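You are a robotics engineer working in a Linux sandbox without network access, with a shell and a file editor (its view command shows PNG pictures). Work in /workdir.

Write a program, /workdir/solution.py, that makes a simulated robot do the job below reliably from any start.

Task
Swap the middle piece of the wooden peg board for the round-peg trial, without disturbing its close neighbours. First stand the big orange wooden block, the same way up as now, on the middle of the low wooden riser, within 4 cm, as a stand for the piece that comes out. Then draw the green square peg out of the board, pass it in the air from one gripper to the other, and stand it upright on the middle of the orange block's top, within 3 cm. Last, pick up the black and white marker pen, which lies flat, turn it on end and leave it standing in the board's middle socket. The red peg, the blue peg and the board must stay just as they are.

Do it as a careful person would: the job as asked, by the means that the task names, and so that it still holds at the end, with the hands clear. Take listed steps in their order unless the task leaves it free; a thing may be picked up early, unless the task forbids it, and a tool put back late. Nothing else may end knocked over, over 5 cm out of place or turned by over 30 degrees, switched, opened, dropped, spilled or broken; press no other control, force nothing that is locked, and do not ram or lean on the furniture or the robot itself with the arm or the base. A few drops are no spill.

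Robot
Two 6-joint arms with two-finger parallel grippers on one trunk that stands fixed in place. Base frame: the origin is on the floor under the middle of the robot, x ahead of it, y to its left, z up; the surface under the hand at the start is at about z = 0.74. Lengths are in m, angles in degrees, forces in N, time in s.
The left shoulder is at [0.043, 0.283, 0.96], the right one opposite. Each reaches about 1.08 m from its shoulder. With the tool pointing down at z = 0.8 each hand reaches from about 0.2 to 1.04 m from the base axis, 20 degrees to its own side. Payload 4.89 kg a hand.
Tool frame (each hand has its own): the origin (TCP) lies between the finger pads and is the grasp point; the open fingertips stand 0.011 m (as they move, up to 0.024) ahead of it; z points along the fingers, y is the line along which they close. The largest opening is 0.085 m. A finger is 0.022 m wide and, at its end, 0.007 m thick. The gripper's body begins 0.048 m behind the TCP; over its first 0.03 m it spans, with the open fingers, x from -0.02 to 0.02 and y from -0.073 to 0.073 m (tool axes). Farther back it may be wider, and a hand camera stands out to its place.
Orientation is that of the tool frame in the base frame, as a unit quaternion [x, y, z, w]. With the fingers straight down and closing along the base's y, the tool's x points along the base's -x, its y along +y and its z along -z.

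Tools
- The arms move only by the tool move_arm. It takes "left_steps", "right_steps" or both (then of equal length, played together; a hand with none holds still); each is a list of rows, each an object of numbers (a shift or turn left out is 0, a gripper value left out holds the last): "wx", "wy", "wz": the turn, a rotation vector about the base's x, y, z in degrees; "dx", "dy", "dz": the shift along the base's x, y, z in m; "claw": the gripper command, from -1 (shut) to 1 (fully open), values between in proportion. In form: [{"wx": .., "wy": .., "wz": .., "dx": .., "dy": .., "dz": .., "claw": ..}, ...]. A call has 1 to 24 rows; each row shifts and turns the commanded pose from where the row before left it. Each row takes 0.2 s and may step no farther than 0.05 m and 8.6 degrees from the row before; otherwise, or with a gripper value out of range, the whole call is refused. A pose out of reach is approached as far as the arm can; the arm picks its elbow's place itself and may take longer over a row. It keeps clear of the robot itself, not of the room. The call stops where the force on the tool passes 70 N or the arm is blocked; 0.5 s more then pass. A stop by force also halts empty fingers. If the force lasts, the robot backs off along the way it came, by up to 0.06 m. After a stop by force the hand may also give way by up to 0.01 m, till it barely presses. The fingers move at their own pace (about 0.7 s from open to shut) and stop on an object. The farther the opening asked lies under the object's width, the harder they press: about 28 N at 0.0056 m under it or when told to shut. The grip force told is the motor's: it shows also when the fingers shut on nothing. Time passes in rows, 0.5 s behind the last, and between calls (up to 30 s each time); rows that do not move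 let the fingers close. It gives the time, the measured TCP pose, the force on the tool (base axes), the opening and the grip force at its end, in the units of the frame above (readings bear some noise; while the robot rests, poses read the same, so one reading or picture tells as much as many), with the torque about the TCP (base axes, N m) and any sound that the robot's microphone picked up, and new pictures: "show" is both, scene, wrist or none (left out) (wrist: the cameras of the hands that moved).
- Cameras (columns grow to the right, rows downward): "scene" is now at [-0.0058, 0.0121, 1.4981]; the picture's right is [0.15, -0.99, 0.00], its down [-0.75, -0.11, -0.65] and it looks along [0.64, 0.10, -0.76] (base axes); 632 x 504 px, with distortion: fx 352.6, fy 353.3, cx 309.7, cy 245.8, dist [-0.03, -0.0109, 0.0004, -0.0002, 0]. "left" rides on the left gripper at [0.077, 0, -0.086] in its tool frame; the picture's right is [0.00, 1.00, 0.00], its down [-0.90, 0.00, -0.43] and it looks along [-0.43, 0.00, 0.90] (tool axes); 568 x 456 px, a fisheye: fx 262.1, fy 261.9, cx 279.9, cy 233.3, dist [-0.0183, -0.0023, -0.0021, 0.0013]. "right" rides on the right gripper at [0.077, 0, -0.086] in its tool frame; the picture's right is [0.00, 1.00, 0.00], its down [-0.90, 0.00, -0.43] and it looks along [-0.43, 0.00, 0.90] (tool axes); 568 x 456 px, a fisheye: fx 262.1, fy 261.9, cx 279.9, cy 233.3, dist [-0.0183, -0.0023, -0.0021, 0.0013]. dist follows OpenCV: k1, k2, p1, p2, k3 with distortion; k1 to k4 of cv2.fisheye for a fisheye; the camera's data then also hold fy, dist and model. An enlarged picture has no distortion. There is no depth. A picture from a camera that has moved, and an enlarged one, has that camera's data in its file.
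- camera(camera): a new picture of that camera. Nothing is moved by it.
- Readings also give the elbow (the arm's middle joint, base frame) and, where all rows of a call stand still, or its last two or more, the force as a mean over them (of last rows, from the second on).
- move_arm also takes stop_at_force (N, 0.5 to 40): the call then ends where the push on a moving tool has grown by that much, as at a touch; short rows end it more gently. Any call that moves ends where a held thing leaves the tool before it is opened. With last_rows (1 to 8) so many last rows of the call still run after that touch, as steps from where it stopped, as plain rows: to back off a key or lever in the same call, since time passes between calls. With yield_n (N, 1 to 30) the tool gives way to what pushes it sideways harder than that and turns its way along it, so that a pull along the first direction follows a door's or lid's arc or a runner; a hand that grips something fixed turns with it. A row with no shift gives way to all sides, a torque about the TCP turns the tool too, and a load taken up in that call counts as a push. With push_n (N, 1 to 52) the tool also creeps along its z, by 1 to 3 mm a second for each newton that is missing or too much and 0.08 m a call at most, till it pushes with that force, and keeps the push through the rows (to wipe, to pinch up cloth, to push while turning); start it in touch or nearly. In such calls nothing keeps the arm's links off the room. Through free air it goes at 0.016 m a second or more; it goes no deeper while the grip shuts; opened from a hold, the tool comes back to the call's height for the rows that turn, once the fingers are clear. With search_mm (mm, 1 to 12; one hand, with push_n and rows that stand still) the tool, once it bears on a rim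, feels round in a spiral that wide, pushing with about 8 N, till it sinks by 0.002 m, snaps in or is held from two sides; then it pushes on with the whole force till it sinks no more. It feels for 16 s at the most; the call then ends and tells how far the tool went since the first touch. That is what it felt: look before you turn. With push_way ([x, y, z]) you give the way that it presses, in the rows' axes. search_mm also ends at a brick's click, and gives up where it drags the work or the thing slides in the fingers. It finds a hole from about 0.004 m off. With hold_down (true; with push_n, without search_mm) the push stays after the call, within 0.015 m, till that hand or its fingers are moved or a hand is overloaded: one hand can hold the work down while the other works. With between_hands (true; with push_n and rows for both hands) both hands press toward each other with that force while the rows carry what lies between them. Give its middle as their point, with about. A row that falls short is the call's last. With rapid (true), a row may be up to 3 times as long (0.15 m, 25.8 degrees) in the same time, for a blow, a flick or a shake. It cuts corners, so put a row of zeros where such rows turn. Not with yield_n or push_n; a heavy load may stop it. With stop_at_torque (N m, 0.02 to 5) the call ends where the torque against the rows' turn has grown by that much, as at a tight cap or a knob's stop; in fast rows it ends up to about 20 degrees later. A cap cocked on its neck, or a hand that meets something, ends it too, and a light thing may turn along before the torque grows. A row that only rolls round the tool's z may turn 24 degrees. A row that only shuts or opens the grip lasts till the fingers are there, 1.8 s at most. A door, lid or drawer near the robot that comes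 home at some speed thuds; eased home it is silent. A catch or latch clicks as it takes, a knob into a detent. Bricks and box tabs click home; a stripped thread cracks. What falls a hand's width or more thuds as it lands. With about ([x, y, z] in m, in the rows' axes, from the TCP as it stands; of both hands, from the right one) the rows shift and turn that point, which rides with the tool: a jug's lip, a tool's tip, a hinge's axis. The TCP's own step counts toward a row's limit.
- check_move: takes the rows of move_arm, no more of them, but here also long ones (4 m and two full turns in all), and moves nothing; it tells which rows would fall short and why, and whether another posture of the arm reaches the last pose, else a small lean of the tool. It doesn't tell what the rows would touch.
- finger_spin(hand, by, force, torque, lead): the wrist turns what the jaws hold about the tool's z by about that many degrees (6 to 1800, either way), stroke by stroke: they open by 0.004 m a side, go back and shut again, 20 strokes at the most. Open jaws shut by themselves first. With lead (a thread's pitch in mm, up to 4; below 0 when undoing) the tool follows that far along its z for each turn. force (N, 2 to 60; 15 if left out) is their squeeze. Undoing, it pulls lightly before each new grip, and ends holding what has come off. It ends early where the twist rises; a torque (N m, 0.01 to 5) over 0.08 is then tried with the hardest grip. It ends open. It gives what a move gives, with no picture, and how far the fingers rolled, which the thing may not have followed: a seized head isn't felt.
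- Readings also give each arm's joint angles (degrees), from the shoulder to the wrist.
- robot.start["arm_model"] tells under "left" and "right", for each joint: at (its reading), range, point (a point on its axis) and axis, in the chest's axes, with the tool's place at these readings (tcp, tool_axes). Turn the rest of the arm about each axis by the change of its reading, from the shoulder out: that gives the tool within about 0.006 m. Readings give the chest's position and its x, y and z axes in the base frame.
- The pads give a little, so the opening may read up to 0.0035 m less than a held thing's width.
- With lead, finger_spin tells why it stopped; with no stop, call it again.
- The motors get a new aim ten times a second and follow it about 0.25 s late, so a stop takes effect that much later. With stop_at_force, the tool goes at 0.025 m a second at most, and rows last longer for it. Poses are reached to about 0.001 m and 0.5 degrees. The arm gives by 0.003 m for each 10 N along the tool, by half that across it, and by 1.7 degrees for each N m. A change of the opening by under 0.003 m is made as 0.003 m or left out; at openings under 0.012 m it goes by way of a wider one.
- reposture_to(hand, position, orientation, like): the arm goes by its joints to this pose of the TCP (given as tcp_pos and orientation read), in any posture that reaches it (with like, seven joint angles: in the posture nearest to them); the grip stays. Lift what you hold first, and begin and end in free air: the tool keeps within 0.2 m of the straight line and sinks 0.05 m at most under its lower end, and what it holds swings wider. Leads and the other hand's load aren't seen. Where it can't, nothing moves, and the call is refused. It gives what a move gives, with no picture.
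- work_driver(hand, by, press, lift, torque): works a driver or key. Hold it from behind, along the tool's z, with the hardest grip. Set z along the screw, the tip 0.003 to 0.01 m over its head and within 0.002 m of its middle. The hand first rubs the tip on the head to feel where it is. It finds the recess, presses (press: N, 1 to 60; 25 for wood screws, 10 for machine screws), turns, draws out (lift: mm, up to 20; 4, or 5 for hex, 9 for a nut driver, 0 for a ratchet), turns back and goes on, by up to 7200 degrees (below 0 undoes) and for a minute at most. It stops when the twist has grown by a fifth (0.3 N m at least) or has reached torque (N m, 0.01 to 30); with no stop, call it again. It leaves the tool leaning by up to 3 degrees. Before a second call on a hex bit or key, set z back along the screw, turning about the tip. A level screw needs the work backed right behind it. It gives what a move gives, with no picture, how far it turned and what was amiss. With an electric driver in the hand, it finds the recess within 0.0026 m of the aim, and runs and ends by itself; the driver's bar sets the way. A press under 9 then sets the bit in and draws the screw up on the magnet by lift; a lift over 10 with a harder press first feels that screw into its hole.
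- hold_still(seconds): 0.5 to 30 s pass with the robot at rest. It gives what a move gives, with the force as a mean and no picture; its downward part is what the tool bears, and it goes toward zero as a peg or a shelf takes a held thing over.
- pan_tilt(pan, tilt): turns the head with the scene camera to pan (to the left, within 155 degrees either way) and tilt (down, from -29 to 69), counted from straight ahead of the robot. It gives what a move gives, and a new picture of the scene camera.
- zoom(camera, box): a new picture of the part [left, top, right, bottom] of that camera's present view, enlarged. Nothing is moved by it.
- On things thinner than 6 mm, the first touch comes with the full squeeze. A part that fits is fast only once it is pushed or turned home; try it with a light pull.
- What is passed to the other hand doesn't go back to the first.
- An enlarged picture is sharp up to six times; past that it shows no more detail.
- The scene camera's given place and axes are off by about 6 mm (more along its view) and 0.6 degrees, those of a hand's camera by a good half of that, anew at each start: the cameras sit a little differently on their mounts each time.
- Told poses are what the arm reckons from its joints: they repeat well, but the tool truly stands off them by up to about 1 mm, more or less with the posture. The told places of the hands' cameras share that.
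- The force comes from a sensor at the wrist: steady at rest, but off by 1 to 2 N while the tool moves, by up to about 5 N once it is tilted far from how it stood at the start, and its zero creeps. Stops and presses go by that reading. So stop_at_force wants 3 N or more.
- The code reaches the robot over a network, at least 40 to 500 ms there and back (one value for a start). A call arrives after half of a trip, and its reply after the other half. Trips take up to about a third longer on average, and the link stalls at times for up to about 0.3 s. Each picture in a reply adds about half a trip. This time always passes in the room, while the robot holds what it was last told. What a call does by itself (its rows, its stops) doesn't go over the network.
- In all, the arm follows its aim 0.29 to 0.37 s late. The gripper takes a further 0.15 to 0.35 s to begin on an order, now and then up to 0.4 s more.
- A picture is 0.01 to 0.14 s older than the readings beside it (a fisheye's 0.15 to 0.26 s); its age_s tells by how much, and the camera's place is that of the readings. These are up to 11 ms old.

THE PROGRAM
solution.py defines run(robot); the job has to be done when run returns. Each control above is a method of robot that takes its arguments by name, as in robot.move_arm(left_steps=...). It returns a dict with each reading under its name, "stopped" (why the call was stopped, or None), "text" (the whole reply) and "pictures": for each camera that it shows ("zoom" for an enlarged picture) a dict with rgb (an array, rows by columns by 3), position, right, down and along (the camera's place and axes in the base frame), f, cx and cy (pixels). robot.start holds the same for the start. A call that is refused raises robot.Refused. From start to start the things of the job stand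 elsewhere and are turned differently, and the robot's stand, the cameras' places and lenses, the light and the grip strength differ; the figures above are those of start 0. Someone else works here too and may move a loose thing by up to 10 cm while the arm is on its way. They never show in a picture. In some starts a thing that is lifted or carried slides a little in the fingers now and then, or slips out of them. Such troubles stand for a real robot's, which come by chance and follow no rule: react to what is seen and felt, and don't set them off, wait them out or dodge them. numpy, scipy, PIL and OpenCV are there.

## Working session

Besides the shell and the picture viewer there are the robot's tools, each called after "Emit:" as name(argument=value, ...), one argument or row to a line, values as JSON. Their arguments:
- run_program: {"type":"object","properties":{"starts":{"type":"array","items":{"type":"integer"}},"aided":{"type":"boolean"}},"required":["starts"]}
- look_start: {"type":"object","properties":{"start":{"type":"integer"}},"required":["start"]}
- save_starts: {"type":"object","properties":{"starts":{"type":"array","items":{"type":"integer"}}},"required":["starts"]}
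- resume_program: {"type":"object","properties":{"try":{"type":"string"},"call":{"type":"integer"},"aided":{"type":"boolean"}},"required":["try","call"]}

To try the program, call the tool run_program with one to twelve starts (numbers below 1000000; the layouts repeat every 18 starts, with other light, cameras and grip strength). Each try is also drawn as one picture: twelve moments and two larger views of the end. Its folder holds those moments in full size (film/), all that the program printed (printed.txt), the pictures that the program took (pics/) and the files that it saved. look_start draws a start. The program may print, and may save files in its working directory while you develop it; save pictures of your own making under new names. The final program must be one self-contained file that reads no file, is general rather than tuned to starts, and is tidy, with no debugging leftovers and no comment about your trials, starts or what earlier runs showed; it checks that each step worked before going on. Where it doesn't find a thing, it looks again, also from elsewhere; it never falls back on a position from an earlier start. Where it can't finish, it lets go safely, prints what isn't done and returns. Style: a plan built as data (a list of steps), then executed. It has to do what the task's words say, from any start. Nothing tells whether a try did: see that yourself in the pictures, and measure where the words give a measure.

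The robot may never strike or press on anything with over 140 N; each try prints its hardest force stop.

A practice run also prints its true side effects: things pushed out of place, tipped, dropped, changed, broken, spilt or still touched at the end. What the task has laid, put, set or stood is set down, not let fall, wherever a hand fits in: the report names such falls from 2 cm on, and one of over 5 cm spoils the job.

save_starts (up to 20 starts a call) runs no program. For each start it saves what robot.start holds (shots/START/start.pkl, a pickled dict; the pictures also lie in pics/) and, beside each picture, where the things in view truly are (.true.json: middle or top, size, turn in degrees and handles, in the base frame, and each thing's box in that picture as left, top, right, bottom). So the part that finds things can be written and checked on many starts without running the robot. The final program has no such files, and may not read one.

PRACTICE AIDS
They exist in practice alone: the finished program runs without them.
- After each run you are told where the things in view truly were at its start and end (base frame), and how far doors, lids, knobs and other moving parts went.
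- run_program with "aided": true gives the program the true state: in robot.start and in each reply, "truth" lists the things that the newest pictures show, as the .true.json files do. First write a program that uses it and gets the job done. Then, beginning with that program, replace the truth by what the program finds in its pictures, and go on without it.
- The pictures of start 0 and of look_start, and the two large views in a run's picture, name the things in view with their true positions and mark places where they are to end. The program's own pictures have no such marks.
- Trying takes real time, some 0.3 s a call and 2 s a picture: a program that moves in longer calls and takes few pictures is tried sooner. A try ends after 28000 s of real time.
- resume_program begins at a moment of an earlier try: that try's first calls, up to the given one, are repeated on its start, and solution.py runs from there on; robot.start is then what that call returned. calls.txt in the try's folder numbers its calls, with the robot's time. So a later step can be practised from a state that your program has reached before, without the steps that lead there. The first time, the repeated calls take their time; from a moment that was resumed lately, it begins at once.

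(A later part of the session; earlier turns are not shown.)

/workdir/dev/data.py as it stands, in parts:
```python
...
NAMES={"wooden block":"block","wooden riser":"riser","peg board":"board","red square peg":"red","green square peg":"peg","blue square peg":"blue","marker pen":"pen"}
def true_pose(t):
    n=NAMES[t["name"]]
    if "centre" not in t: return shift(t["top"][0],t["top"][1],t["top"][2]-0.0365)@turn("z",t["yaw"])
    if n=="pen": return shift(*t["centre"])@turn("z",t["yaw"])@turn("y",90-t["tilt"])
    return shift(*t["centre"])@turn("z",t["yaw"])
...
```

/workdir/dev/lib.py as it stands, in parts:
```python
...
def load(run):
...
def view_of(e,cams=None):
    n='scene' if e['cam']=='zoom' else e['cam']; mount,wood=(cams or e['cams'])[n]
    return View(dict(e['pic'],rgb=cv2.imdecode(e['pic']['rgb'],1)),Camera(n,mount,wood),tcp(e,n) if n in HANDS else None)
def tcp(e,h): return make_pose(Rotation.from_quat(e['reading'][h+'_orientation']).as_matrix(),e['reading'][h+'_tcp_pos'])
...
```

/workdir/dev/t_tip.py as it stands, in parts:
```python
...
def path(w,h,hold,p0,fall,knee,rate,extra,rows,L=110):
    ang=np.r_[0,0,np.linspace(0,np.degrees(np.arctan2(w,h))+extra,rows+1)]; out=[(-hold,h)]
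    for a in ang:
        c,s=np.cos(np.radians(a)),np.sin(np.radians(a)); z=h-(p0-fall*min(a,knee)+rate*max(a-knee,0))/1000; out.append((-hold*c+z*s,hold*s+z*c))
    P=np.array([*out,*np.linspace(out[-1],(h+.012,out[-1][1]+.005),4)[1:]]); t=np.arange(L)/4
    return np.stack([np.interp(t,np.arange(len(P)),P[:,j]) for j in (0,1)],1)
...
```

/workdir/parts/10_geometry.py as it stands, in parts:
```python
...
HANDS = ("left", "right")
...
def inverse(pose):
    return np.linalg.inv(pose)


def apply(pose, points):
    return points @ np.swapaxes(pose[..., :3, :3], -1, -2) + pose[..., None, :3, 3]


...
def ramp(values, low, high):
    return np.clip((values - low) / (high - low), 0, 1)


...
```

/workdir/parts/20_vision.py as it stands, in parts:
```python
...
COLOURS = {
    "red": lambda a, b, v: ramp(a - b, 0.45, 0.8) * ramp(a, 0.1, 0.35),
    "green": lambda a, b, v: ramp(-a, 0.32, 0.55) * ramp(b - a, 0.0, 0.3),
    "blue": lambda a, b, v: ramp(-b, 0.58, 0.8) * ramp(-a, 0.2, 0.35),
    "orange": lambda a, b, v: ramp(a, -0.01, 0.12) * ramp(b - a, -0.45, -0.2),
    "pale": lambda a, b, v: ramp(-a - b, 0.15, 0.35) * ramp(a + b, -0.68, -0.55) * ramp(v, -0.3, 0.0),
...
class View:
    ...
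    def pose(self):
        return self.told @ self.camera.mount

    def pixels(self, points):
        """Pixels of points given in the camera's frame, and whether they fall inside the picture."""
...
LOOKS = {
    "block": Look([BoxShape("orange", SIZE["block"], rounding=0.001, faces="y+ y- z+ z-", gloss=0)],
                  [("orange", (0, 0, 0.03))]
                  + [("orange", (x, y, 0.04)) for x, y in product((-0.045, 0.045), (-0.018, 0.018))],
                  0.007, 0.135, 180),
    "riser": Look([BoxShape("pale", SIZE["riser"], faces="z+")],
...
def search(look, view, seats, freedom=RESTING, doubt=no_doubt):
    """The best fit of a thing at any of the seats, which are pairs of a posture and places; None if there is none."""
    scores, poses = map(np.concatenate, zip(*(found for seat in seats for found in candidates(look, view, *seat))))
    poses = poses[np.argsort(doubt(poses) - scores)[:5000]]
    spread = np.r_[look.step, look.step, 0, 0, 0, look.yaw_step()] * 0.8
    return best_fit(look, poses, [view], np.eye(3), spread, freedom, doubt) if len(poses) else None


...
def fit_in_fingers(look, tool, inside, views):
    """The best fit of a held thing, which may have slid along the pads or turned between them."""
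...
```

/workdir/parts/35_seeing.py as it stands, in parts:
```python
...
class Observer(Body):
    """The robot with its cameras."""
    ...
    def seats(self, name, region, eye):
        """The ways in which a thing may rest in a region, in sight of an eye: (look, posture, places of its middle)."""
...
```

```bash
cd /workdir; sed -i 's/def true_pose(t)/def tpose(t)/; s/P=true_pose(t)/P=tpose(t)/' dev/t_col.py; cat dev/t_col2.py; cat dev/lib.py; time python3 dev/t_col.py 2>&1 | tail -5
```

```text
exec(open('/workdir/dev/lib.py').read())
D=pickle.load(open('dev/col.pkl','rb')); C=dict(top=(255,60,60),side=(255,200,0),table=(0,200,255),riser=(0,255,0),end=(255,0,255)); ims=[]
R=np.random.default_rng(0)
for cams in (('scene','zoom'),('left','right')):
  for fx,lab in ((lambda t:t[:,0],'a'),(lambda t:t[:,1],'b'),(lambda t:t[:,0]-.5*t[:,1],'a-b/2')):
    im=np.zeros((420,520,3),np.uint8); pts=[]
    for run,k,cam,d in D:
        if cam in cams:
            for n,t in d.items():
                if n!='end': t=t[:8]; pts+=[(x,y,n) for x,y in zip(fx(t),t[:,2])]
    for g in np.arange(-.2,.7,.1): cv2.line(im,(int(130+g*600),0),(int(130+g*600),420),(60,60,60) if abs(g)>.01 else (140,140,140))
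    for g in np.arange(-1.2,.5,.2): cv2.line(im,(0,int(110-g*240)),(520,int(110-g*240)),(60,60,60) if abs(g)>.01 else (140,140,140))
    for i in R.permutation(len(pts)): x,y,n=pts[i]; cv2.circle(im,(int(130+x*600),int(110-y*240)),1,C[n],-1)
    cv2.putText(im,cams[0]+' '+lab+' vs v',(4,16),0,.5,(255,255,255)); ims.append(im)
tile(ims,3)
import glob,time,sys,pickle
for f in sorted(glob.glob('/workdir/parts/*.py')): exec(compile(open(f).read(),f,'exec'))
exec(open('/workdir/dev/data.py').read())
from PIL import Image
np.set_printoptions(suppress=True,precision=2,linewidth=200)
def load(run):
    L=pickle.load(open(f'/workdir/runs/{run}/log.pkl','rb')); T={}; R={}
    for e in L:
        T.update(truth_of(e['truth'])); e['T']=dict(T)
        for t in e['truth'] or []:
            if t['name'] in NAMES and 'centre' in t: R[NAMES[t['name']]]=t
        e['R']=dict(R)
        (e['cam'],e['pic']),=e['pictures'].items(); e['clock']=e['reading']['clock']
    return L
def view_of(e,cams=None):
    n='scene' if e['cam']=='zoom' else e['cam']; mount,wood=(cams or e['cams'])[n]
    return View(dict(e['pic'],rgb=cv2.imdecode(e['pic']['rgb'],1)),Camera(n,mount,wood),tcp(e,n) if n in HANDS else None)
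def tcp(e,h): return make_pose(Rotation.from_quat(e['reading'][h+'_orientation']).as_matrix(),e['reading'][h+'_tcp_pos'])
def err(n,P,T):
    if n=='pen': a=heading(P[:3,2])-heading(T[:3,2]); per=360
    else: a=heading(P[:3,0])-heading(T[:3,0]); per=LOOKS[n].symmetry
    return np.r_[(P[:3,3]-T[:3,3])*1000,(a+per/2)%per-per/2]
def draw(view,look,pose,edges=None,scale=1,crop=None,colour=None):
    im=view.lens['rgb'] if colour is None else np.repeat((view.likeness(colour)*255).astype(np.uint8)[...,None],3,2)
    im=cv2.resize(im,None,fx=scale,fy=scale,interpolation=cv2.INTER_CUBIC).copy()
    tc=inverse(view.pose())@pose; allp=[]
    for sh in look.shapes:
        p,o,b=(x[0] for x in sh.outline(inverse(tc)[None,:3,3])); uv,seen=view.pixels(apply(tc,p))
        for u in uv[b&seen]: cv2.circle(im,tuple(((u+.5)*scale).astype(int)),1,(0,255,255),-1); allp.append((u+.5)*scale)
    if edges is not None:
        for u,w in zip(edges.pixels,edges.weights):
            if w>0.3: cv2.circle(im,tuple(((u+.5)*scale).astype(int)),1,(255,0,255),-1)
    if crop and allp:
        a=np.array(allp); c=(a.min(0)+a.max(0))/2; r=(a.max(0)-a.min(0)).max()*0.65+5
        M=np.array([[crop/2/r,0,crop/2-c[0]*crop/2/r],[0,crop/2/r,crop/2-c[1]*crop/2/r]]); im=cv2.warpAffine(im,M,(crop,crop),flags=cv2.INTER_AREA)
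    elif crop: im=cv2.resize(im,(crop,crop),interpolation=cv2.INTER_AREA)
    return im
def tile(ims,cols,name='/workdir/dev/sheet.png'):
    h=max(i.shape[0] for i in ims); w=max(i.shape[1] for i in ims)
    W=np.zeros((h*((len(ims)+cols-1)//cols),w*cols,3),np.uint8)
    for k,i in enumerate(ims): W[h*(k//cols):h*(k//cols)+i.shape[0],w*(k%cols):w*(k%cols)+i.shape[1]]=i
    Image.fromarray(W).save(name)
633
real	0m15.620s
user	0m20.570s
sys	0m4.561s
```

```bash
cd /workdir; rm -f dev/sheet.png; python3 dev/t_col2.py && ls -la dev/sheet.png; cat parts/40_grasps.py
```

```text
-rw-r--r-- 1 agent agent 80760 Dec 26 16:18 dev/sheet.png
# ---------------------------------------------------------------- choosing grips and places

HOVER = 0.09            # height over a thing from which the hand looks at it
OPENING = {"block": WIDE, "peg": 0.062, "pen": 0.056}
SUPPORT = {"block": "riser", "peg": "block", "pen": "board"}
PAUSE_HEIGHT = {"block": 0.03, "peg": 0.035, "pen": SOCKET_DEPTH + 0.025}     # over its place
APPROACH = shift(z=-0.08)
FINGERHOLD = 0.009      # how far the fingertips reach onto the block to tip it
PRESS = 0.005           # how far they are sent into it meanwhile, which makes about 11 N


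def raised(pose, height):
    return shift(z=height) @ pose


def withdrawn(name, pose):
    """Where the open hand goes to leave a thing that it has let go."""
    return raised(pose, 0.08) if name == "block" else pose @ APPROACH


def ease(space, poses, margin=0.006):
    """A score for the joint slack and clearance at some tool poses; None if one of them is not free."""
    poses = np.array(poses)
    slack = space.arm.slack(poses).min()
    clear = space.clearance(poses).min() if slack >= 0 else 0.0
    return min(slack, 25) + 0.02 * slack + 500 * min(clear, 0.02) if clear >= margin else None


def descent(pose, height):
    return [raised(pose, h) for h in np.linspace(0, height, 4)]


def block_grips(block):
    """(penalty, tool pose): across the block's width, as deep as the fingers' links allow."""
    for back, tilt in product((0, 180), (0, 18, 28, 36, 44, -18, -28, -36, -44)):
        depth = 0.03 * np.cos(np.radians(tilt)) - 0.0195 * abs(np.sin(np.radians(tilt))) - 0.004
        yield 0.3 * abs(tilt) + 8 * (tilt > 0), block @ tool_pose((0, 0, SIZE["block"][2] / 2 - depth), back, tilt)


def standing_grips(peg, row):
    """(penalty, tool pose): the peg's top, best with the fingers shutting across the row of pegs."""
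    for toward, tilt in product(range(0, 360, 90), (-12, -22, -32, -48, 48)):
        steep = abs(tilt) < 40
        pose = peg @ tool_pose((0, 0, SIZE["peg"][2] / 2 - (0.004 if steep else 0.014)), toward, tilt)
        yield (0.1 if steep else 0.4) * abs(tilt) + 30 * abs(pose[:3, 1] @ row), pose


def slanted_grips(rod, width, offset, tilts):
    """(tilt, tool pose) for a rod that lies or leans. The fingers touch it at the offset from its middle,
    and are tilted toward the end that will be down once it is turned on end."""
    along = shift(*rod[:3, 3]) @ turn("z", heading(rod[:3, 2])) @ turn("y", lean(rod) - 90)
    for roll, tilt in product(range(0, 360, 15), tilts):
        sin, cos = np.sin(np.radians(tilt)), np.cos(np.radians(tilt))
        ahead = offset + fingertip(width) * sin - 0.011 * cos
        above = 0.002 - width / 2 + fingertip(width) * cos + 0.011 * abs(sin)
        pose = along @ turn("x", roll) @ tool_pose((ahead, 0, above), 0, -tilt)
        if lean(rod) < 110 and abs(pose[2, 1]) < 0.15 and pose[2, 2] < -0.4:
            yield tilt, pose


def grips_of(name, pose, board):
    """The ways to take a thing. The pen may be turned either end down, but stands best on its butt."""
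    if name == "block":
        return list(block_grips(pose))
    if name == "peg" and lean(pose) < 20:
        near_board = gap(pose, board)[0] < 0.08
        return list(standing_grips(pose, board[:3, 0] * near_board))
    ways = [(0, 0, 0.018)] if name == "peg" else [(0, 0, 0.003), (9, 0, 0.018), (8, 180, 0.003), (17, 180, 0.018)]
    return [(penalty + 0.6 * (45 - tilt) + 30 * abs(grip[2, 1]), grip) for penalty, flip, offset in ways
            for tilt, grip in slanted_grips(pose @ turn("x", flip), size_of(name)[0], offset, (45, 35, 25))]


def makeshift_grips(name, pose):
    """The ways to take a lying thing that do only to shift it."""
    width, _, length = size_of(name)
    return [(40 * abs(share) + 0.1 * abs(tilt), grip)
            for flip, share in product((0, 180), (0.1, 0.25, 0.4, -0.1, -0.25))
            for tilt, grip in slanted_grips(pose @ turn("x", flip), width, share * length, range(-30, 51, 10))]


def toppled(name, pose):
    return name == "block" and lean(pose) > 45


def dragging_grips(name, pose):
    """The ways to draw a thing along: the standing block by an upper corner, anything else under the fingertips."""
    if name == "block" and not toppled(name, pose):
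        corner = SIZE["block"] * [0.5, 0, 0.5] - [0.015, 0, 0.015]
        return [(0.1 * tilt, pose @ turn("z", back) @ tool_pose(corner, 0, -tilt))
                for back, tilt in product((0, 180), (30, 45, 55, 65, 75))]
    height = size_of(name).min() / 2 / max(np.linalg.norm(pose[:2, 2]), 0.5)
    top = pose[:3, 3] + UP * (half_height(pose, SIZE["block"]) if name == "block" else height)
    return [(0.3 * abs(tilt), tool_pose(top, toward, tilt) @ shift(-0.011 * np.sign(tilt), 0, -fingertip(0)))
            for toward, tilt in product(heading(pose[:3, 2]) + np.arange(0, 360, 30), (0, -20, 20, -40, 40))]


def tipping_edges(block):
    """The lower edges over which a toppled block can be tipped toward its base, as poses with x outward and z up."""
    for way in (block[:3, 1], -block[:3, 1]) if lean(block) > 135 else (-block[:3, 2],):
        middle = shift(*block[:3, 3]) @ turn("z", heading(way))
        reach, _, height = np.abs((inverse(middle) @ block)[:3, :3]) @ SIZE["block"] / 2
        yield middle @ shift(reach, 0, -height)


def tipped(block, edge, degrees):
    return edge @ turn("y", degrees) @ inverse(edge) @ block


def tipping_stroke(block, edge, start):
    """Tool poses, a row apart, from a touch just behind the block's upper edge: pressing on it, briskly round the
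    lower edge till the block is past its balance, closing in as that edge slides, and then out of its way."""
    behind, _, height = np.abs((inverse(edge) @ block)[:3, 3])
    touch = np.array([-FINGERHOLD, 0, 2 * height])
    angles = np.r_[0, np.linspace(0, np.degrees(np.arctan2(behind, height)) + 9, 7)]
    points = [turn("y", angle)[:3, :3] @ (touch - (PRESS + 0.0003 * max(angle - 32, 0)) * UP) for angle in angles]
    points = [touch, *points, *np.linspace(points[-1], (2 * height + 0.012, 0, points[-1][2] + 0.005), 4)[1:]]
    return np.array([shift(*edge[:3, :3] @ (point - touch)) @ start for point in points])


def end_down(thing, tool):
    """The pose of a rod, turned if need be so that the end which the fingers point to is its lower one."""
    return thing @ turn("x", 180) if thing[:3, 2] @ tool[:3, 2] > 0 else thing


def taking_grip(peg, giver):
    """The second hand's pose on the peg's lower half, from the side away from the first hand."""
    peg = end_down(peg, giver)
    toward = heading(-(inverse(peg) @ giver)[:3, 2])
    aim = tool_pose((0, 0, -0.017), 90 * np.round(toward / 90), 65)
    return peg @ aim @ shift(z=0.012 - fingertip(SIZE["peg"][0]))


@dataclass
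class Grip:
    hand: str
    pose: np.ndarray
    opening: float
    makeshift: bool = False     # it only does to put the thing somewhere else
    drag: np.ndarray = None     # if given, the thing is not lifted but drawn along by this shift
    edge: np.ndarray = None     # if given, it is tipped over this edge, a pose in its own frame


class Job(Observer):
    """The robot with its choices, and how far the job has come."""

    def __init__(self, robot):
        super().__init__(robot)
        self.placed = set()
        self.taker = None       # the hand that the peg has been passed to
        self.setbacks = 0       # with each one, the choices stray further from the usual ones
        self.random = np.random.default_rng(0)

    def stray(self, count):
        return self.random.normal(size=count) * min(1.5 * self.setbacks, 6)

    def best(self, options, what):
        """The choice with the highest score from (score, choice) pairs."""
        if not options:
            raise Trouble(f"there is no way to {what}")
        return options[np.argmax(np.array([score for score, _ in options]) + self.stray(len(options)))][1]

    def place_of(self, name):
        support = self.at[SUPPORT[name]]
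        return in_socket(support, name) if name == "pen" else on_top(support, SUPPORT[name], name)

    def places(self, hand, name, inside):
        """(score, tool pose) for the turns about the vertical in which a hand can set a thing down."""
        space = self.space(hand, OPENING[name], (name,), alone=True)
        inside = end_down(inside, np.eye(4))
        for yaw in range(0, 360, 10):
            pose = self.place_of(name) @ turn("z", yaw) @ inverse(inside)
            score = ease(space, [*descent(pose, 0.06), withdrawn(name, pose)])
            if score is None:
                continue
            if name == "block":     # it had best stay in reach if somebody moves it
                moved = np.array([shift(*way) @ pose for way in grid(0.04, (0, -0.08), (0.081, 0.081))])
                score += 12 * (np.mean((space.arm.slack(moved) > 0) & (space.clearance(moved) > 0.006)) - 1)
            if name == "pen":
                eye, pen = self.overview.pose()[:3, 3], raised(self.place_of(name), PAUSE_HEIGHT[name])
                hidden = space.hides(raised(pose, PAUSE_HEIGHT[name]), eye, pen[:3, 3] - np.outer((0.02, 0.06), UP))
                score += -15 if hidden else 10 * (abs(pose[:3, 1] @ unit((pen[:3, 3] - eye) * [1, 1, 0])) - 1)
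            yield score, pose

    def choose_place(self, name):
        """The tool pose that sets a held thing down at its place, with little rolling of the wrist."""
        hand = self.holder(name)

        def roll(pose):
            return self.arms[hand].solve(pose[None])[0][0, 5]

        return self.best([(score - 0.01 * abs(roll(pose) - roll(self.tcp(hand))), pose)
                          for score, pose in self.places(hand, name, self.held[hand][1])], f"set the {name} down")

    def free_grips(self, name, hand, grips, opening, margin):
        """(score, penalty, tool pose) for those of the grips that a hand can come down on and shut in."""
        wide, shut = (self.space(hand, width, (name,), alone=True) for width in (opening, size_of(name).min()))
        for penalty, pose in grips:
            score = ease(wide, descent(pose, HOVER), margin)
            if score is not None and shut.clearance(pose[None])[0] > 0.003:
                yield score, penalty, pose

    def good_grips(self, name, thing):
        """(score, grip) for the grips on a thing with which it can be set down at its place later."""
        to_pass, grips = name == "peg" and not self.taker, grips_of(name, thing, self.at["board"])
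        for hand in (self.taker,) if name == "peg" and self.taker else HANDS:
            for take, penalty, pose in self.free_grips(name, hand, grips, OPENING[name], 0.006):
                last_hand, last_grip = (OTHER[hand], taking_grip(thing, pose)) if to_pass else (hand, pose)
                puts = [score for score, _ in self.places(last_hand, name, inverse(last_grip) @ thing)]
                if puts:
                    reach = thing[:2, 3] - self.arms[hand].base[:2]
                    bonus = 5 * pose[:2, 2] @ unit(reach) if to_pass else -3 * np.linalg.norm(reach)
                    yield min(take, max(puts)) - penalty + bonus, Grip(hand, pose, OPENING[name])

    def poor_grips(self, name):
        """(score, grip) for the grips that only do to shift a thing, with the fingers barely open if need be."""
        grips, least = makeshift_grips(name, self.at[name]), size_of(name).min() + 0.009
        for hand, opening in product(HANDS, np.linspace(least, OPENING[name], 3)):
            bonus = 60 * (name == "peg" and hand == self.taker) + 500 * opening
            for score, penalty, pose in self.free_grips(name, hand, grips, opening, 0.002):
                yield score - penalty + bonus, Grip(hand, pose, opening, makeshift=True)

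    def gaps_around(self, name, poses):
        """How far a thing would be, in each of some poses, from all but what it rests on."""
        balls = placed(np.array(poses), box_balls(size_of(name)))
        others = [other for other in self.at if other != name and not (other == "riser" and self.on_riser(name))]
        return np.min([box_gap(balls, self.at[other], size_of(other)) for other in others], 0)

    def footing(self, name, pose):
        """How sure it is, from 0 to 1, that the table or riser under a thing goes on, bare, to a pose."""
        middle, inner = pose[None, :3, 3], SIZE["riser"] - size_of(name).max() * (1 - UP)
        return (beside(middle, self.at["riser"], inner) < 1e-3 if self.on_riser(name) else self.bareness(middle))[0]

    def tips(self, block):
        """(score, grip) for tipping the toppled block, where there is room for it."""
        for edge in tipping_edges(block):
            sweep = [tipped(block, edge, angle) for angle in (45, 70, 90)]
            room = self.gaps_around("block", sweep).min()
            if room < 0.012 or self.footing("block", sweep[-1]) < 0.4:
                continue
            touch = (0.011 - FINGERHOLD, 0, 2 * half_height(block, SIZE["block"]) + fingertip(0))
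            for hand, toward in product(HANDS, (0, 180)):
                stroke = tipping_stroke(block, edge, edge @ tool_pose(touch, toward))
                poses = [raised(stroke[0], HOVER), *stroke, raised(stroke[-1], HOVER)]
                score = ease(self.space(hand, 0.0, ("block",), alone=True), poses)
                if score is not None:
                    grip = Grip(hand, stroke[0], 0.0, edge=inverse(block) @ edge)
                    yield score + 300 * min(room, 0.05) - 0.08 * toward, grip

    def ways_out(self, name):
        """(score, shift) for the straight ways along which a thing can be drawn nearer and into the open."""
        thing = self.at[name]
        for toward, length in product(range(0, 360, 15), (0.04, 0.08, 0.12, 0.16)):
            way = length * turn("z", toward)[:3, 0]
            sweep = [shift(*share * way) @ thing for share in np.linspace(0, 1, 9)]
            gaps, safe = self.gaps_around(name, sweep), self.footing(name, sweep[-1])
            rolls_off = name == "pen" and abs(np.cross(way, thing[:3, 2])[2]) > 0.025
            if safe > 0.4 and gaps.min() > min(gaps[0] - 0.001, 0.04) and not rolls_off:
                worth = 40 * any(self.tips(sweep[-1])) if toppled(name, thing) else 0
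                yield worth + 500 * min(gaps[-1], 0.06) + 15 * safe - 30 * length - 50 * way[0], way

    def drags(self, name):
        """(score, grip) for drawing a thing that no grip can lift to where one can."""
        ways = sorted(self.ways_out(name), key=lambda way: -way[0])[:8]
        opening = WIDE if name == "block" and not toppled(name, self.at[name]) else 0.0
        for hand, (penalty, pose) in product(HANDS, dragging_grips(name, self.at[name])):
            space = self.space(hand, opening, (name,), alone=True)
            for worth, way in ways if ease(space, descent(pose, HOVER), 0.002) else ():
                stroke = straight(pose, shift(*way) @ pose)
                score = ease(space, [*stroke, raised(stroke[-1], HOVER)], 0.002)
                if score is not None:
                    yield worth + score - penalty, Grip(hand, pose, opening, drag=way)

    def choose_grip(self, name):
        thing = self.at[name]
        options = list(self.tips(thing) if toppled(name, thing) else self.good_grips(name, thing))
        if not options and name != "block":
            options = list(self.poor_grips(name))
        return self.best(options or list(self.drags(name)), f"take the {name}")

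    def choose_spot(self, hand):
        """The tool pose that sets a held thing on a near, bare part of the table where it can be taken again."""
        name, inside = self.held[hand]
        thing, size = self.where(name), size_of(name)
        thing = laid_flat(thing, self.tcp(hand)) if name == "pen" else levelled(thing)
        spots = np.vstack([thing[:3, 3] * [1, 1, 0], grid(0.05, (0.35, -0.4), (0.8, 0.6))])
        spots[:, 2] = TABLE_Z + half_height(thing, size)
        spots = spots[(self.room_around(spots) > size.max() / 2 + 0.05) & (self.bareness(spots) > 0.8)]
        spots = spots[np.argsort(np.linalg.norm(spots - thing[:3, 3], axis=1) - self.bareness(spots))]
        space = self.space(hand, OPENING[name], (name,), alone=True)
        for least, spot, yaw in product((30, 12), spots, (0, 45, -45, 90, -90, 135, -135, 180)):
            aside = shift(*spot) @ turn("z", yaw) @ make_pose(thing[:3, :3])
            pose = aside @ inverse(inside)
            if ((ease(space, [*descent(pose, HOVER), withdrawn(name, pose)]) or 0) > least
                    and any(score > least - 25 for score, _ in self.good_grips(name, aside))):
                return pose
        raise Trouble(f"there is no room to put the {name} aside")

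    def choose_meeting(self, giver):
        """The giving hand's pose for the hand-over: over a free part of the table, easy for both arms."""
        taker, giving = OTHER[giver], inverse(end_down(self.held[giver][1], np.eye(4)))
        taking = taking_grip(np.eye(4), giving)
        pegs = np.array([shift(*spot) @ shift(z=TABLE_Z + 0.115) @ turn("z", yaw)
                         for spot, yaw in product(grid(0.04, (0.36, -0.2), (0.66, 0.3)), range(0, 360, 10))])
        plans = ((giver, giving), (taker, taking), (taker, taking @ APPROACH))
        slack = np.min([self.arms[hand].slack(pegs @ pose) for hand, pose in plans], 0)
        score = np.minimum(slack, 30) + 0.1 * slack + self.stray(len(pegs))
        score += 200 * np.minimum(self.room_around(pegs[:, :3, 3]), 0.13) - 20 * np.abs(pegs[:, 1, 3])
        score += 10 * self.bareness(pegs[:, :3, 3])
        giver_space, taker_space = self.space(giver, alone=True), self.space(taker, OPENING["peg"], alone=True)
        for index in np.argsort(-np.where(slack > 0, score, -np.inf))[:600]:
            give, take = pegs[index] @ giving, pegs[index] @ taking
            giving_arm = self.arm_balls(giver, give)
            taker_space.other_arm = giving_arm[:, np.linalg.norm(giving_arm[0, :, :3] - give[:3, 3], axis=1) > 0.06]
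            if (taker_space.free(straight(take @ APPROACH, take), 0.015)
                    and giver_space.free(straight(give, give @ APPROACH), 0.02)):
                return give
        raise Trouble("there is no place for the hands to meet")

    def viewpoints(self, hand, target, count, side=None):
        """Free tool poses from which a hand's camera sees a point, turned as far apart as may be.

        If a side is given, they look at the point from that direction."""
        space = self.space(hand, alone=True)
        poses = [tool_pose(target, toward, tilt) @ shift(-0.02, 0, -0.13)
                 for tilt, toward in product((0, 20, -25, 40), range(0, 360, 30))]
        poses = [pose for pose in poses if space.free(pose[None], 0.035) and space.arm.slack(pose[None])[0] > 8
                 and (side is None or side @ pose[:3, :3] @ (0.25, 0, -0.97) > 0.45)]
        chosen = sorted(poses, key=lambda pose: gap(pose, self.tcp(hand))[1])[:1]
        while 0 < len(chosen) < count:
            chosen.append(max(poses, key=lambda pose: min(min(gap(pose, other)[1], 90) for other in chosen)))
        return chosen

    def end_views(self):
        """Enlarged pictures of the block's ends, from the head and then from the hands."""
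        block = self.at["block"]
        yield from self.close_up(block, 0.1)
        hands = sorted(HANDS, key=lambda hand: np.linalg.norm(self.arms[hand].base - block[:3, 3]))
        for hand, side in product(hands, (block[:3, 0], -block[:3, 0])):
            for pose in self.viewpoints(hand, block[:3, 3] + side * SIZE["block"][0] / 2, 1, side):
                self.go(hand, pose)
                views = self.enlarged(self.view(hand), block, 0.09)
                self.rest()
                yield from views
```

View /workdir/dev/sheet.png

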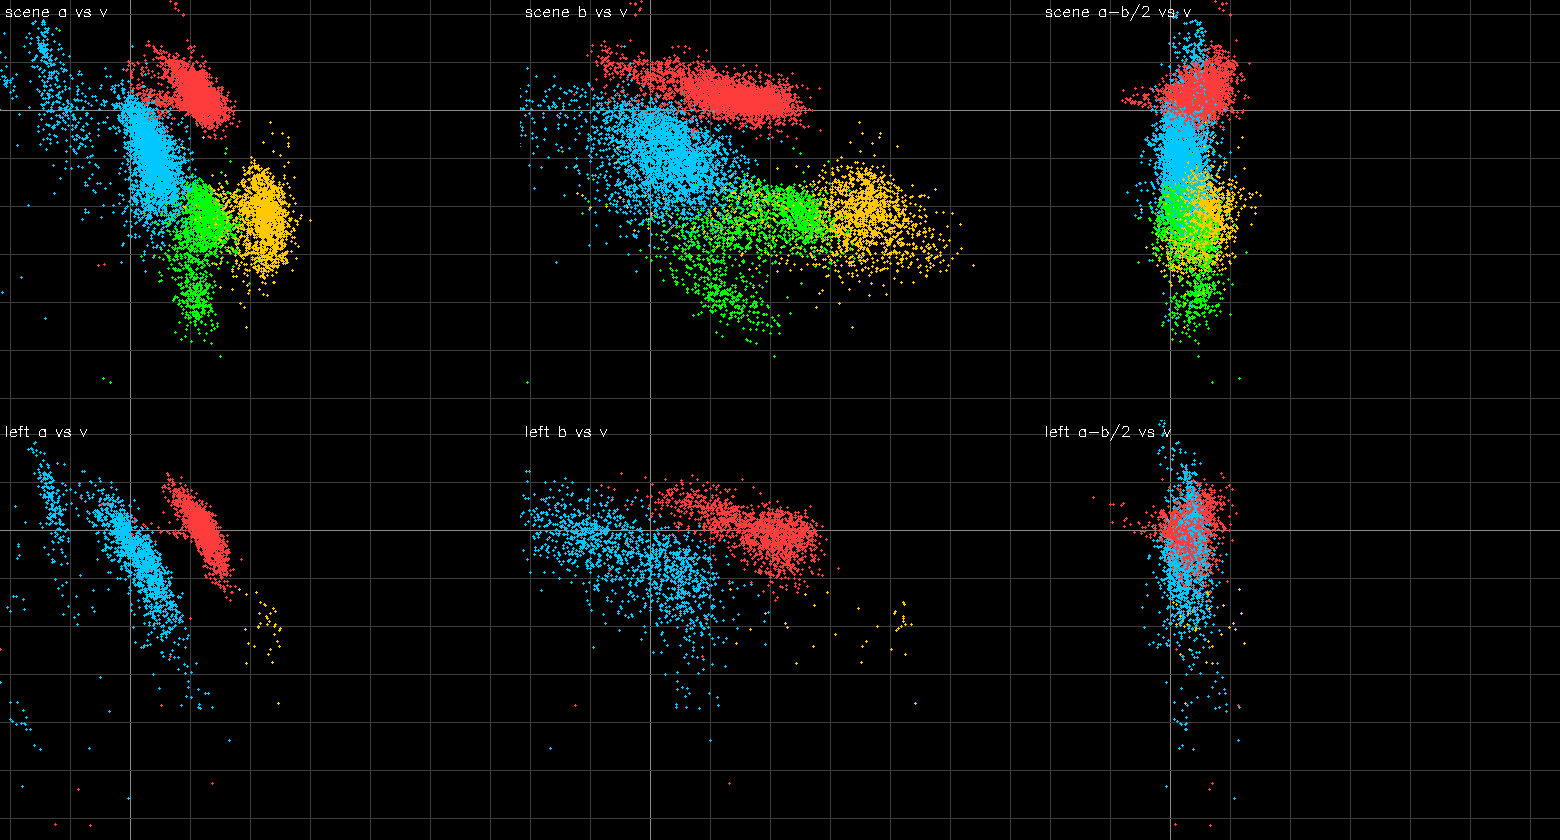

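```bash
cd /workdir; cat > dev/t_col3.py <<'E'
exec(open('/workdir/dev/lib.py').read())
D=pickle.load(open('dev/col.pkl','rb'))
F={'old':COLOURS['orange']}
for k in (.15,.2,.25):
  for lo,hi in ((0.0,.1),(.02,.1),(0.01,.09)):
    F[f'k{k} {lo} {hi}']=lambda a,b,v,k=k,lo=lo,hi=hi: ramp(a+k*v,lo,hi)*ramp(b-a,-.45,-.2)
for cams in (('scene','zoom'),('left','right')):
  print(cams)
  for lab,f in F.items():
    s=f'{lab:18s}'
    for n in ('top','side','end','table','riser'):
        m=np.array([f(*d[n][:,:3].T).mean() for run,k,cam,d in D if cam in cams and n in d and len(d[n])>5])
        if len(m): s+=f' {n} '+' '.join(f'{x:.2f}' for x in np.percentile(m,[1,10,50,90,99]))+' |'
    print(s)
E
python3 dev/t_col3.py; cat dev/t_near.py; cat dev/hooks.py; ls runs | cut -c1-3 | uniq -c | tr '\n' ' '
```

```text
('scene', 'zoom')
old                top 0.30 0.68 0.94 0.99 1.00 | side 0.95 1.00 1.00 1.00 1.00 | end 0.02 0.18 0.35 0.61 0.95 | table 0.00 0.18 0.30 0.44 0.56 | riser 0.82 0.86 0.94 0.98 1.00 |
k0.15 0.0 0.1      top 0.36 0.88 1.00 1.00 1.00 | side 0.65 0.96 1.00 1.00 1.00 | end 0.00 0.00 0.03 0.25 0.59 | table 0.00 0.01 0.09 0.25 0.37 | riser 0.24 0.29 0.48 0.62 0.81 |
k0.15 0.02 0.1     top 0.20 0.85 1.00 1.00 1.00 | side 0.57 0.95 1.00 1.00 1.00 | end 0.00 0.00 0.00 0.09 0.49 | table 0.00 0.00 0.01 0.12 0.26 | riser 0.14 0.19 0.39 0.55 0.77 |
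k0.15 0.01 0.09    top 0.32 0.94 1.00 1.00 1.00 | side 0.68 0.97 1.00 1.00 1.00 | end 0.00 0.00 0.01 0.19 0.62 | table 0.00 0.00 0.04 0.20 0.37 | riser 0.21 0.28 0.49 0.65 0.82 |
k0.2 0.0 0.1       top 0.38 0.93 1.00 1.00 1.00 | side 0.39 0.86 0.98 1.00 1.00 | end 0.00 0.00 0.01 0.14 0.43 | table 0.00 0.00 0.04 0.18 0.30 | riser 0.08 0.13 0.29 0.42 0.65 |
k0.2 0.02 0.1      top 0.22 0.92 1.00 1.00 1.00 | side 0.27 0.82 0.98 1.00 1.00 | end 0.00 0.00 0.00 0.03 0.29 | table 0.00 0.00 0.00 0.07 0.17 | riser 0.02 0.05 0.19 0.33 0.58 |
k0.2 0.01 0.09     top 0.35 0.97 1.00 1.00 1.00 | side 0.37 0.89 0.99 1.00 1.00 | end 0.00 0.00 0.00 0.08 0.41 | table 0.00 0.00 0.01 0.14 0.28 | riser 0.05 0.10 0.27 0.43 0.65 |
k0.25 0.0 0.1      top 0.40 0.98 1.00 1.00 1.00 | side 0.17 0.64 0.92 1.00 1.00 | end 0.00 0.00 0.00 0.06 0.28 | table 0.00 0.00 0.02 0.14 0.23 | riser 0.01 0.03 0.14 0.26 0.46 |
k0.25 0.02 0.1     top 0.25 0.97 1.00 1.00 1.00 | side 0.07 0.57 0.90 1.00 1.00 | end 0.00 0.00 0.00 0.01 0.15 | table 0.00 0.00 0.00 0.04 0.11 | riser 0.00 0.00 0.05 0.16 0.39 |
k0.25 0.01 0.09    top 0.38 0.99 1.00 1.00 1.00 | side 0.13 0.68 0.94 1.00 1.00 | end 0.00 0.00 0.00 0.03 0.25 | table 0.00 0.00 0.01 0.09 0.19 | riser 0.00 0.01 0.11 0.24 0.46 |
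('left', 'right')
old                top 0.36 0.85 0.95 0.99 1.00 | side 0.95 0.96 1.00 1.00 1.00 | end 0.03 0.36 0.61 0.76 0.86 | table 0.02 0.08 0.17 0.32 0.49 |
k0.15 0.0 0.1      top 0.49 0.98 1.00 1.00 1.00 | side 0.90 0.93 1.00 1.00 1.00 | end 0.00 0.01 0.09 0.34 0.41 | table 0.00 0.01 0.04 0.10 0.19 |
k0.15 0.02 0.1     top 0.47 0.98 1.00 1.00 1.00 | side 0.90 0.93 1.00 1.00 1.00 | end 0.00 0.00 0.01 0.19 0.26 | table 0.00 0.00 0.00 0.02 0.06 |
k0.15 0.01 0.09    top 0.51 0.99 1.00 1.00 1.00 | side 0.90 0.93 1.00 1.00 1.00 | end 0.00 0.00 0.05 0.30 0.39 | table 0.00 0.00 0.02 0.06 0.14 |
k0.2 0.0 0.1       top 0.51 0.98 1.00 1.00 1.00 | side 0.89 0.92 0.99 1.00 1.00 | end 0.00 0.00 0.01 0.19 0.27 | table 0.00 0.00 0.02 0.07 0.12 |
k0.2 0.02 0.1      top 0.47 0.98 1.00 1.00 1.00 | side 0.89 0.92 0.99 1.00 1.00 | end 0.00 0.00 0.00 0.06 0.12 | table 0.00 0.00 0.00 0.01 0.03 |
k0.2 0.01 0.09     top 0.53 1.00 1.00 1.00 1.00 | side 0.89 0.92 1.00 1.00 1.00 | end 0.00 0.00 0.00 0.14 0.22 | table 0.00 0.00 0.00 0.03 0.07 |
k0.25 0.0 0.1      top 0.53 0.98 1.00 1.00 1.00 | side 0.87 0.89 0.96 0.99 0.99 | end 0.00 0.00 0.00 0.06 0.16 | table 0.00 0.00 0.01 0.05 0.10 |
k0.25 0.02 0.1     top 0.47 0.97 1.00 1.00 1.00 | side 0.87 0.88 0.95 0.99 0.99 | end 0.00 0.00 0.00 0.00 0.03 | table 0.00 0.00 0.00 0.00 0.02 |
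k0.25 0.01 0.09    top 0.53 0.99 1.00 1.00 1.00 | side 0.88 0.90 0.97 0.99 0.99 | end 0.00 0.00 0.00 0.02 0.11 | table 0.00 0.00 0.00 0.02 0.06 |
exec(open('/workdir/dev/lib.py').read())
def obs(e):
    o=Observer.__new__(Observer); o.at=dict(e['at']); o.lost={'block':e['at'].get('block',np.eye(4))}; return o
if __name__=='__main__':
    L=load('044_start490'); ims=[]
    for k in (68,70,75,77,78,80,84):
        e=L[k]; v=view_of(e); o=obs(e); c=np.array(e['R']['block']['centre']); res=[]
        for look,*seat in o.seats('block',(c[:2]-.14,c[:2]+.14),v.pose()[:3,3]):
            f=search(look,v,[seat])
            if f: res.append(f'{seat[1][0,2]:.3f}:{f.match:.2f}/{f.merit:.2f}/{np.linalg.norm(f.pose[:3,3]-c)*1000:.0f}')
        print(k,res)
        P=shift(*c)@turn('z',e['R']['block']['yaw'])@turn('x',e['R']['block']['tilt']); f=track(LOOKS['block'],P,[v],0.002)
        print('    true',f'{f.match:.2f}/{f.merit:.2f}')
        ims+=[draw(v,LOOKS['block'],f.pose,f.edges[0],2,260),draw(v,LOOKS['block'],f.pose,None,2,260,'orange')]
    tile(ims[::2]+ims[1::2],7)


# ======== development hooks (not part of the final program)
import pickle, sys, traceback
np.set_printoptions(suppress=True,linewidth=200)
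NAMES={"wooden block":"block","wooden riser":"riser","peg board":"board","red square peg":"red","green square peg":"peg","blue square peg":"blue","marker pen":"pen"}
LOG=[]; _call=Body.call; LAST={}
def _tag():
    names=[f.name for f in traceback.extract_stack() if f.name in ("survey","aim","pick","hand_over","put","carry","confirm","finish","check_grip","find","put_aside","set_down","back_off","still_there","end_views")]
    return "/".join(names)
import time; T0=time.time()
def call(self,control,**a):
    if time.time()-T0>1500: raise SystemError("development time limit")
    r=_call(self,control,**a); tag=_tag()
    if r.get("pictures"):
        LOG.append(dict(tag=tag,pictures={k:dict(p,rgb=cv2.imencode(".png",p["rgb"])[1]) for k,p in r["pictures"].items()},truth=r.get("truth"),reading={k:v for k,v in self.reading.items() if k.startswith(("left_","right_","clock"))},held=dict(self.held),at=dict(self.at),cams={n:(c.mount,c.wood) for n,c in self.cameras.items()}))
    if r.get("stopped"): print(f"{self.reading['clock']:6.1f}   stopped:",tag,r["stopped"][:90])
    if control=="check_move" and "fall short" in r["text"]: print("   CHECK",tag,r["text"][-200:])
    for t in r.get("truth") or []:
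        n=NAMES.get(t["name"])
        if n and "centre" in t:
            h=self.holder(n); c=np.array(t["centre"]); self.__dict__.setdefault("true",{})[n]=t
            if h:
                i=apply(inverse(self.tcp(h)),c[None])[0]
                if (n,h) in LAST and np.linalg.norm(i-LAST[n,h])>0.0035: print(f"{self.reading['clock']:6.1f}   TRUE SLIDE {n} in {h} {(LAST[n,h]*1000).round()} -> {(i*1000).round()} tilt {t['tilt']} z {c[2]} {tag}")
                if (n,h) not in LAST or np.linalg.norm(i-LAST[n,h])>0.0035: LAST[n,h]=i
                LAST.pop(n,None)
            else:
                for h in HANDS: LAST.pop((n,h),None)
                if n in LAST and np.linalg.norm(c-LAST[n])>0.003: print(f"{self.reading['clock']:6.1f}   TRUE MOVE {n} {LAST[n]} -> {c} tilt {t['tilt']} {tag}")
                if n not in LAST or np.linalg.norm(c-LAST[n])>0.003: LAST[n]=c
    return r
Body.call=call
def _err(self,n):
    t=getattr(self,"true",{}).get(n)
    return "" if t is None or (n not in self.at and not self.holder(n)) else f"err {((self.where(n)[:3,3]-t['centre'])*1000).round(1)} true tilt {t['tilt']}"
def _wrap(cls,name,show):
    f=getattr(cls,name)
    def g(self,*a,**k):
        r=f(self,*a,**k); print(f"{self.reading['clock']:6.1f} {name}",show(self,r,*a)); return r
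    setattr(cls,name,g)
FITS=[]; _best=best_fit
def best_fit(*a,**k):
    f=_best(*a,**k); FITS.append(f); return f
def _m():
    s=" m "+"/".join(f"{f.match:.2f}" for f in FITS[-3:]); FITS.clear(); return s
_wrap(Observer,"spot",lambda s,r,n,*a:f"{n} {r} {_err(s,n)}"+_m())
_wrap(Observer,"still_there",lambda s,r,n,*a:f"{n} {r}"+_m())
_wrap(Observer,"check_grip",lambda s,r,h,*a:f"{h} {s.held[h][0]} slid {r*1000:.1f} lean {lean(s.where(s.held[h][0])):.1f} {_err(s,s.held[h][0])}"+_m())
_wrap(Observer,"block_below",lambda s,r,*a:f"{r} {_err(s,'block')}"+_m())
_wrap(Body,"grasp",lambda s,r,h,n:f"{h} {n} {r} {s.opening(h)}")
_wrap(Job,"choose_grip",lambda s,r,n:f"{n} {r.hand} {tool_coords(r.pose).round(3)} {r.makeshift} {r.drag} | lean {lean(s.at[n]):.0f} hd {heading(s.at[n][:3,2]):.0f}")
_wrap(Job,"choose_place",lambda s,r,n:f"{n} {tool_coords(r).round(3)}")
_wrap(Job,"choose_meeting",lambda s,r,n:f"{n} {tool_coords(r).round(3)}")
_wrap(Observer,"fence_off",lambda s,r:f"edge {s.walls[-1][0][1,3]+.56:.2f}")
_wrap(Job,"choose_spot",lambda s,r,n:f"{n} {tool_coords(r).round(3)}")
_sock=fit_in_socket
def fit_in_socket(*a):
    f=_sock(*a); (f.match>.4) and print("       in socket",f.pose[:3,3].round(4),f"lean {lean(f.pose):.1f} match {f.match:.2f}"); FITS[-2:]=[f]; return f
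_run=run
def run(robot):
    try: _run(robot)
    except Exception: traceback.print_exc(file=sys.stdout)
    pickle.dump(LOG,open("log.pkl","wb"))
    print("."*10+"\n"*3000)
_ring=ring_share
def ring_share(v,b):
    r=_ring(v,b); print(f"       rings {v.camera.name} {r:.2f} cos {abs(unit(inverse(inverse(v.pose())@b)[:3,3])[0]):.2f}"); return r
_wrap(Observer,"tell_top",lambda s,r,*a:f"z {s.at['block'][:3,2].round(2)} {_err(s,'block')}"+_m())
_tip=tip_over
def tip_over(job,grip):
    _tip(job,grip); print(f"{job.reading['clock']:6.1f} tipped", grip.hand)
      1 002       2 003       6 004       1 005       4 007       6 008      10 009       1 010       6 011      12 012      12 013       1 014      12 015      12 016      12 017       6 018       1 020       1 021       1 022       1 023      12 024      12 025       1 027       1 028       1 029       1 030       1 031      12 032       1 033       1 034       1 036       3 037       6 038       4 039       1 040       1 041       2 042       4 043       6 044 
```

```bash
cd /workdir; cat > dev/t_reg.py <<'E'
exec(open('/workdir/dev/lib.py').read())
import os
from multiprocessing import Pool
F={'old':lambda a,b,v: ramp(a,-0.01,0.12)*ramp(b-a,-0.45,-0.2),'new':lambda a,b,v: ramp(a+.2*v,.01,.09)*ramp(b-a,-.45,-.2)}
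def work(run):
    if not os.path.exists(f'runs/{run}/log.pkl'): return []
    L=load(run); out=[]; R=np.random.default_rng(0); n1=n2=0
    for k in R.permutation(len(L)):
        e=L[k]
        if 'block' not in e['R'] or 'riser' not in e['at'] or not any(x['name']=='wooden block' for x in e['truth'] or []): continue
        c=np.array(e['R']['block']['centre']); t=e['R']['block']
        hold=[h for h in e['held'] if e['held'][h][0]=='block']
        v=view_of(e); px,seen=v.pixels(apply(inverse(v.pose()),c[None]))
        if not seen[0] or np.abs(px[0]/v.rgb.shape[1::-1]-.5).max()>(.12 if e['cam']=='zoom' else .42): continue
        if hold and 'check_grip' in e['tag'] and e['cam']==hold[0] and n1<3:
            n1+=1; res={}
            vs=[v]+([view_of(L[k+1])] if L[k+1]['cam']=='zoom' else [])
            for lab,f in F.items():
                COLOURS['orange']=f
                for w in vs: w.maps={}
                fit=fit_in_fingers(LOOKS['block'],tcp(e,hold[0]),e['held'][hold[0]][1],vs); res[lab]=(np.linalg.norm(fit.pose[:3,3]-c)*1000,fit.match,fit.merit,0)
            out.append(('held',run,k,e['cam'],res))
        elif not e['held'] and (e['tag'].startswith(('pick/find','pick/aim','put/confirm','finish')) or e['tag']=='put') and 'still' not in e['tag'] and n2<(14 if run>'036' else 6) and min(t['tilt']%90,90-t['tilt']%90)<3:
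            n2+=1; res={}
            o=Observer.__new__(Observer); o.at={n:p for n,p in e['at'].items() if n!='block'}; o.lost={'block':np.eye(4)}
            for lab,f in F.items():
                COLOURS['orange']=f; v.maps={}
                fits=[search(look,v,[seat]) for look,*seat in o.seats('block',(c[:2]-.12,c[:2]+.12),v.pose()[:3,3])]; fits=[f for f in fits if f]
                if not fits: res[lab]=(999,0,0,0); continue
                b=max(fits,key=lambda f:f.merit); wrong=[f.merit for f in fits if abs(f.pose[2,3]-c[2])>.005]
                res[lab]=(np.linalg.norm(b.pose[:3,3]-c)*1000,b.match,b.merit,max(wrong,default=0))
            out.append(('rest',run,k,e['cam'],res))
    return out
if __name__=='__main__':
    runs=sorted(r for r in os.listdir('runs') if r[:3] in('018','024','038','039','044'))
    with Pool(os.cpu_count()) as p: out=sum(p.map(work,runs,1),[])
    pickle.dump(out,open('dev/reg.pkl','wb'))
    for kind in('held','rest'):
      for cams in(('scene',),('zoom',),HANDS):
        X=[o for o in out if o[0]==kind and o[3] in cams]
        for lab in F if X else ():
            A=np.array([o[4][lab] for o in X])
            print(kind,cams,lab,len(X),'err',np.percentile(A[:,0],[50,90,98]).round(1),'bad',(A[:,0]>8).sum(),'match',np.percentile(A[:,1],[2,10,50]),'margin',np.percentile(A[:,2]-A[:,3],[2,10,50]))
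    for o in out:
        if o[4]['new'][0]>6: print(o[:4],{k:np.round(v,2).tolist() for k,v in o[4].items()})
E
nproc; time timeout 560 python3 dev/t_reg.py 2>&1 | tail -50
```

```text
2
held ('left', 'right') old 97 err [1.3 2.3 3. ] bad 0 match [0.4  0.5  0.64] margin [0.77 0.98 1.19]
held ('left', 'right') new 97 err [1.4 2.4 5.1] bad 2 match [0.35 0.44 0.58] margin [0.72 0.93 1.13]
rest ('scene',) old 110 err [1.7 3.9 5.7] bad 2 match [0.66 0.8  0.99] margin [0.08 0.26 0.54]
rest ('scene',) new 110 err [1.8 4.1 5.6] bad 1 match [0.74 0.86 0.97] margin [0.19 0.42 0.77]
rest ('zoom',) old 105 err [ 1.3  2.9 31.4] bad 3 match [0.42 0.83 0.94] margin [0.03 0.58 0.76]
rest ('zoom',) new 105 err [1.3 2.9 3.5] bad 0 match [0.65 0.8  0.94] margin [0.51 0.69 0.98]
rest ('left', 'right') old 113 err [ 1.   4.4 88.8] bad 8 match [0.55 0.75 0.99] margin [0.   0.39 0.79]
rest ('left', 'right') new 113 err [ 1.   4.1 26.6] bad 6 match [0.58 0.75 1.  ] margin [0.07 0.5  1.01]
('rest', '018_start447', np.int64(65), 'left') {'old': [95.25, 0.56, 1.03, 1.03], 'new': [9.55, 0.66, 1.25, 1.03]}
('held', '018_start458', np.int64(35), 'left') {'old': [0.96, 0.58, 0.99, 0.0], 'new': [8.7, 0.54, 1.08, 0.0]}
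('rest', '018_start460', np.int64(62), 'right') {'old': [25.86, 0.45, 0.86, 0.86], 'new': [10.59, 0.43, 1.13, 0.9]}
('rest', '018_start461', np.int64(82), 'left') {'old': [108.75, 0.8, 1.59, 1.19], 'new': [86.08, 0.8, 1.59, 1.12]}
('rest', '024_start463', np.int64(71), 'left') {'old': [73.09, 0.8, 1.59, 1.19], 'new': [81.73, 0.8, 1.58, 1.09]}
('rest', '024_start463', np.int64(60), 'right') {'old': [30.67, 0.66, 1.23, 1.23], 'new': [30.87, 0.59, 1.16, 1.13]}
('rest', '024_start466', np.int64(81), 'right') {'old': [1.31, 0.74, 1.36, 0.94], 'new': [13.19, 0.43, 0.97, 0.95]}
('held', '038_start480', np.int64(72), 'left') {'old': [1.25, 0.55, 1.05, 0.0], 'new': [11.86, 0.39, 0.83, 0.0]}
('rest', '044_start488', np.int64(32), 'scene') {'old': [0.66, 0.98, 1.6, 0.95], 'new': [43.82, 0.61, 1.16, 1.16]}
real	8m40.169s
user	16m16.156s
sys	0m29.696s
```

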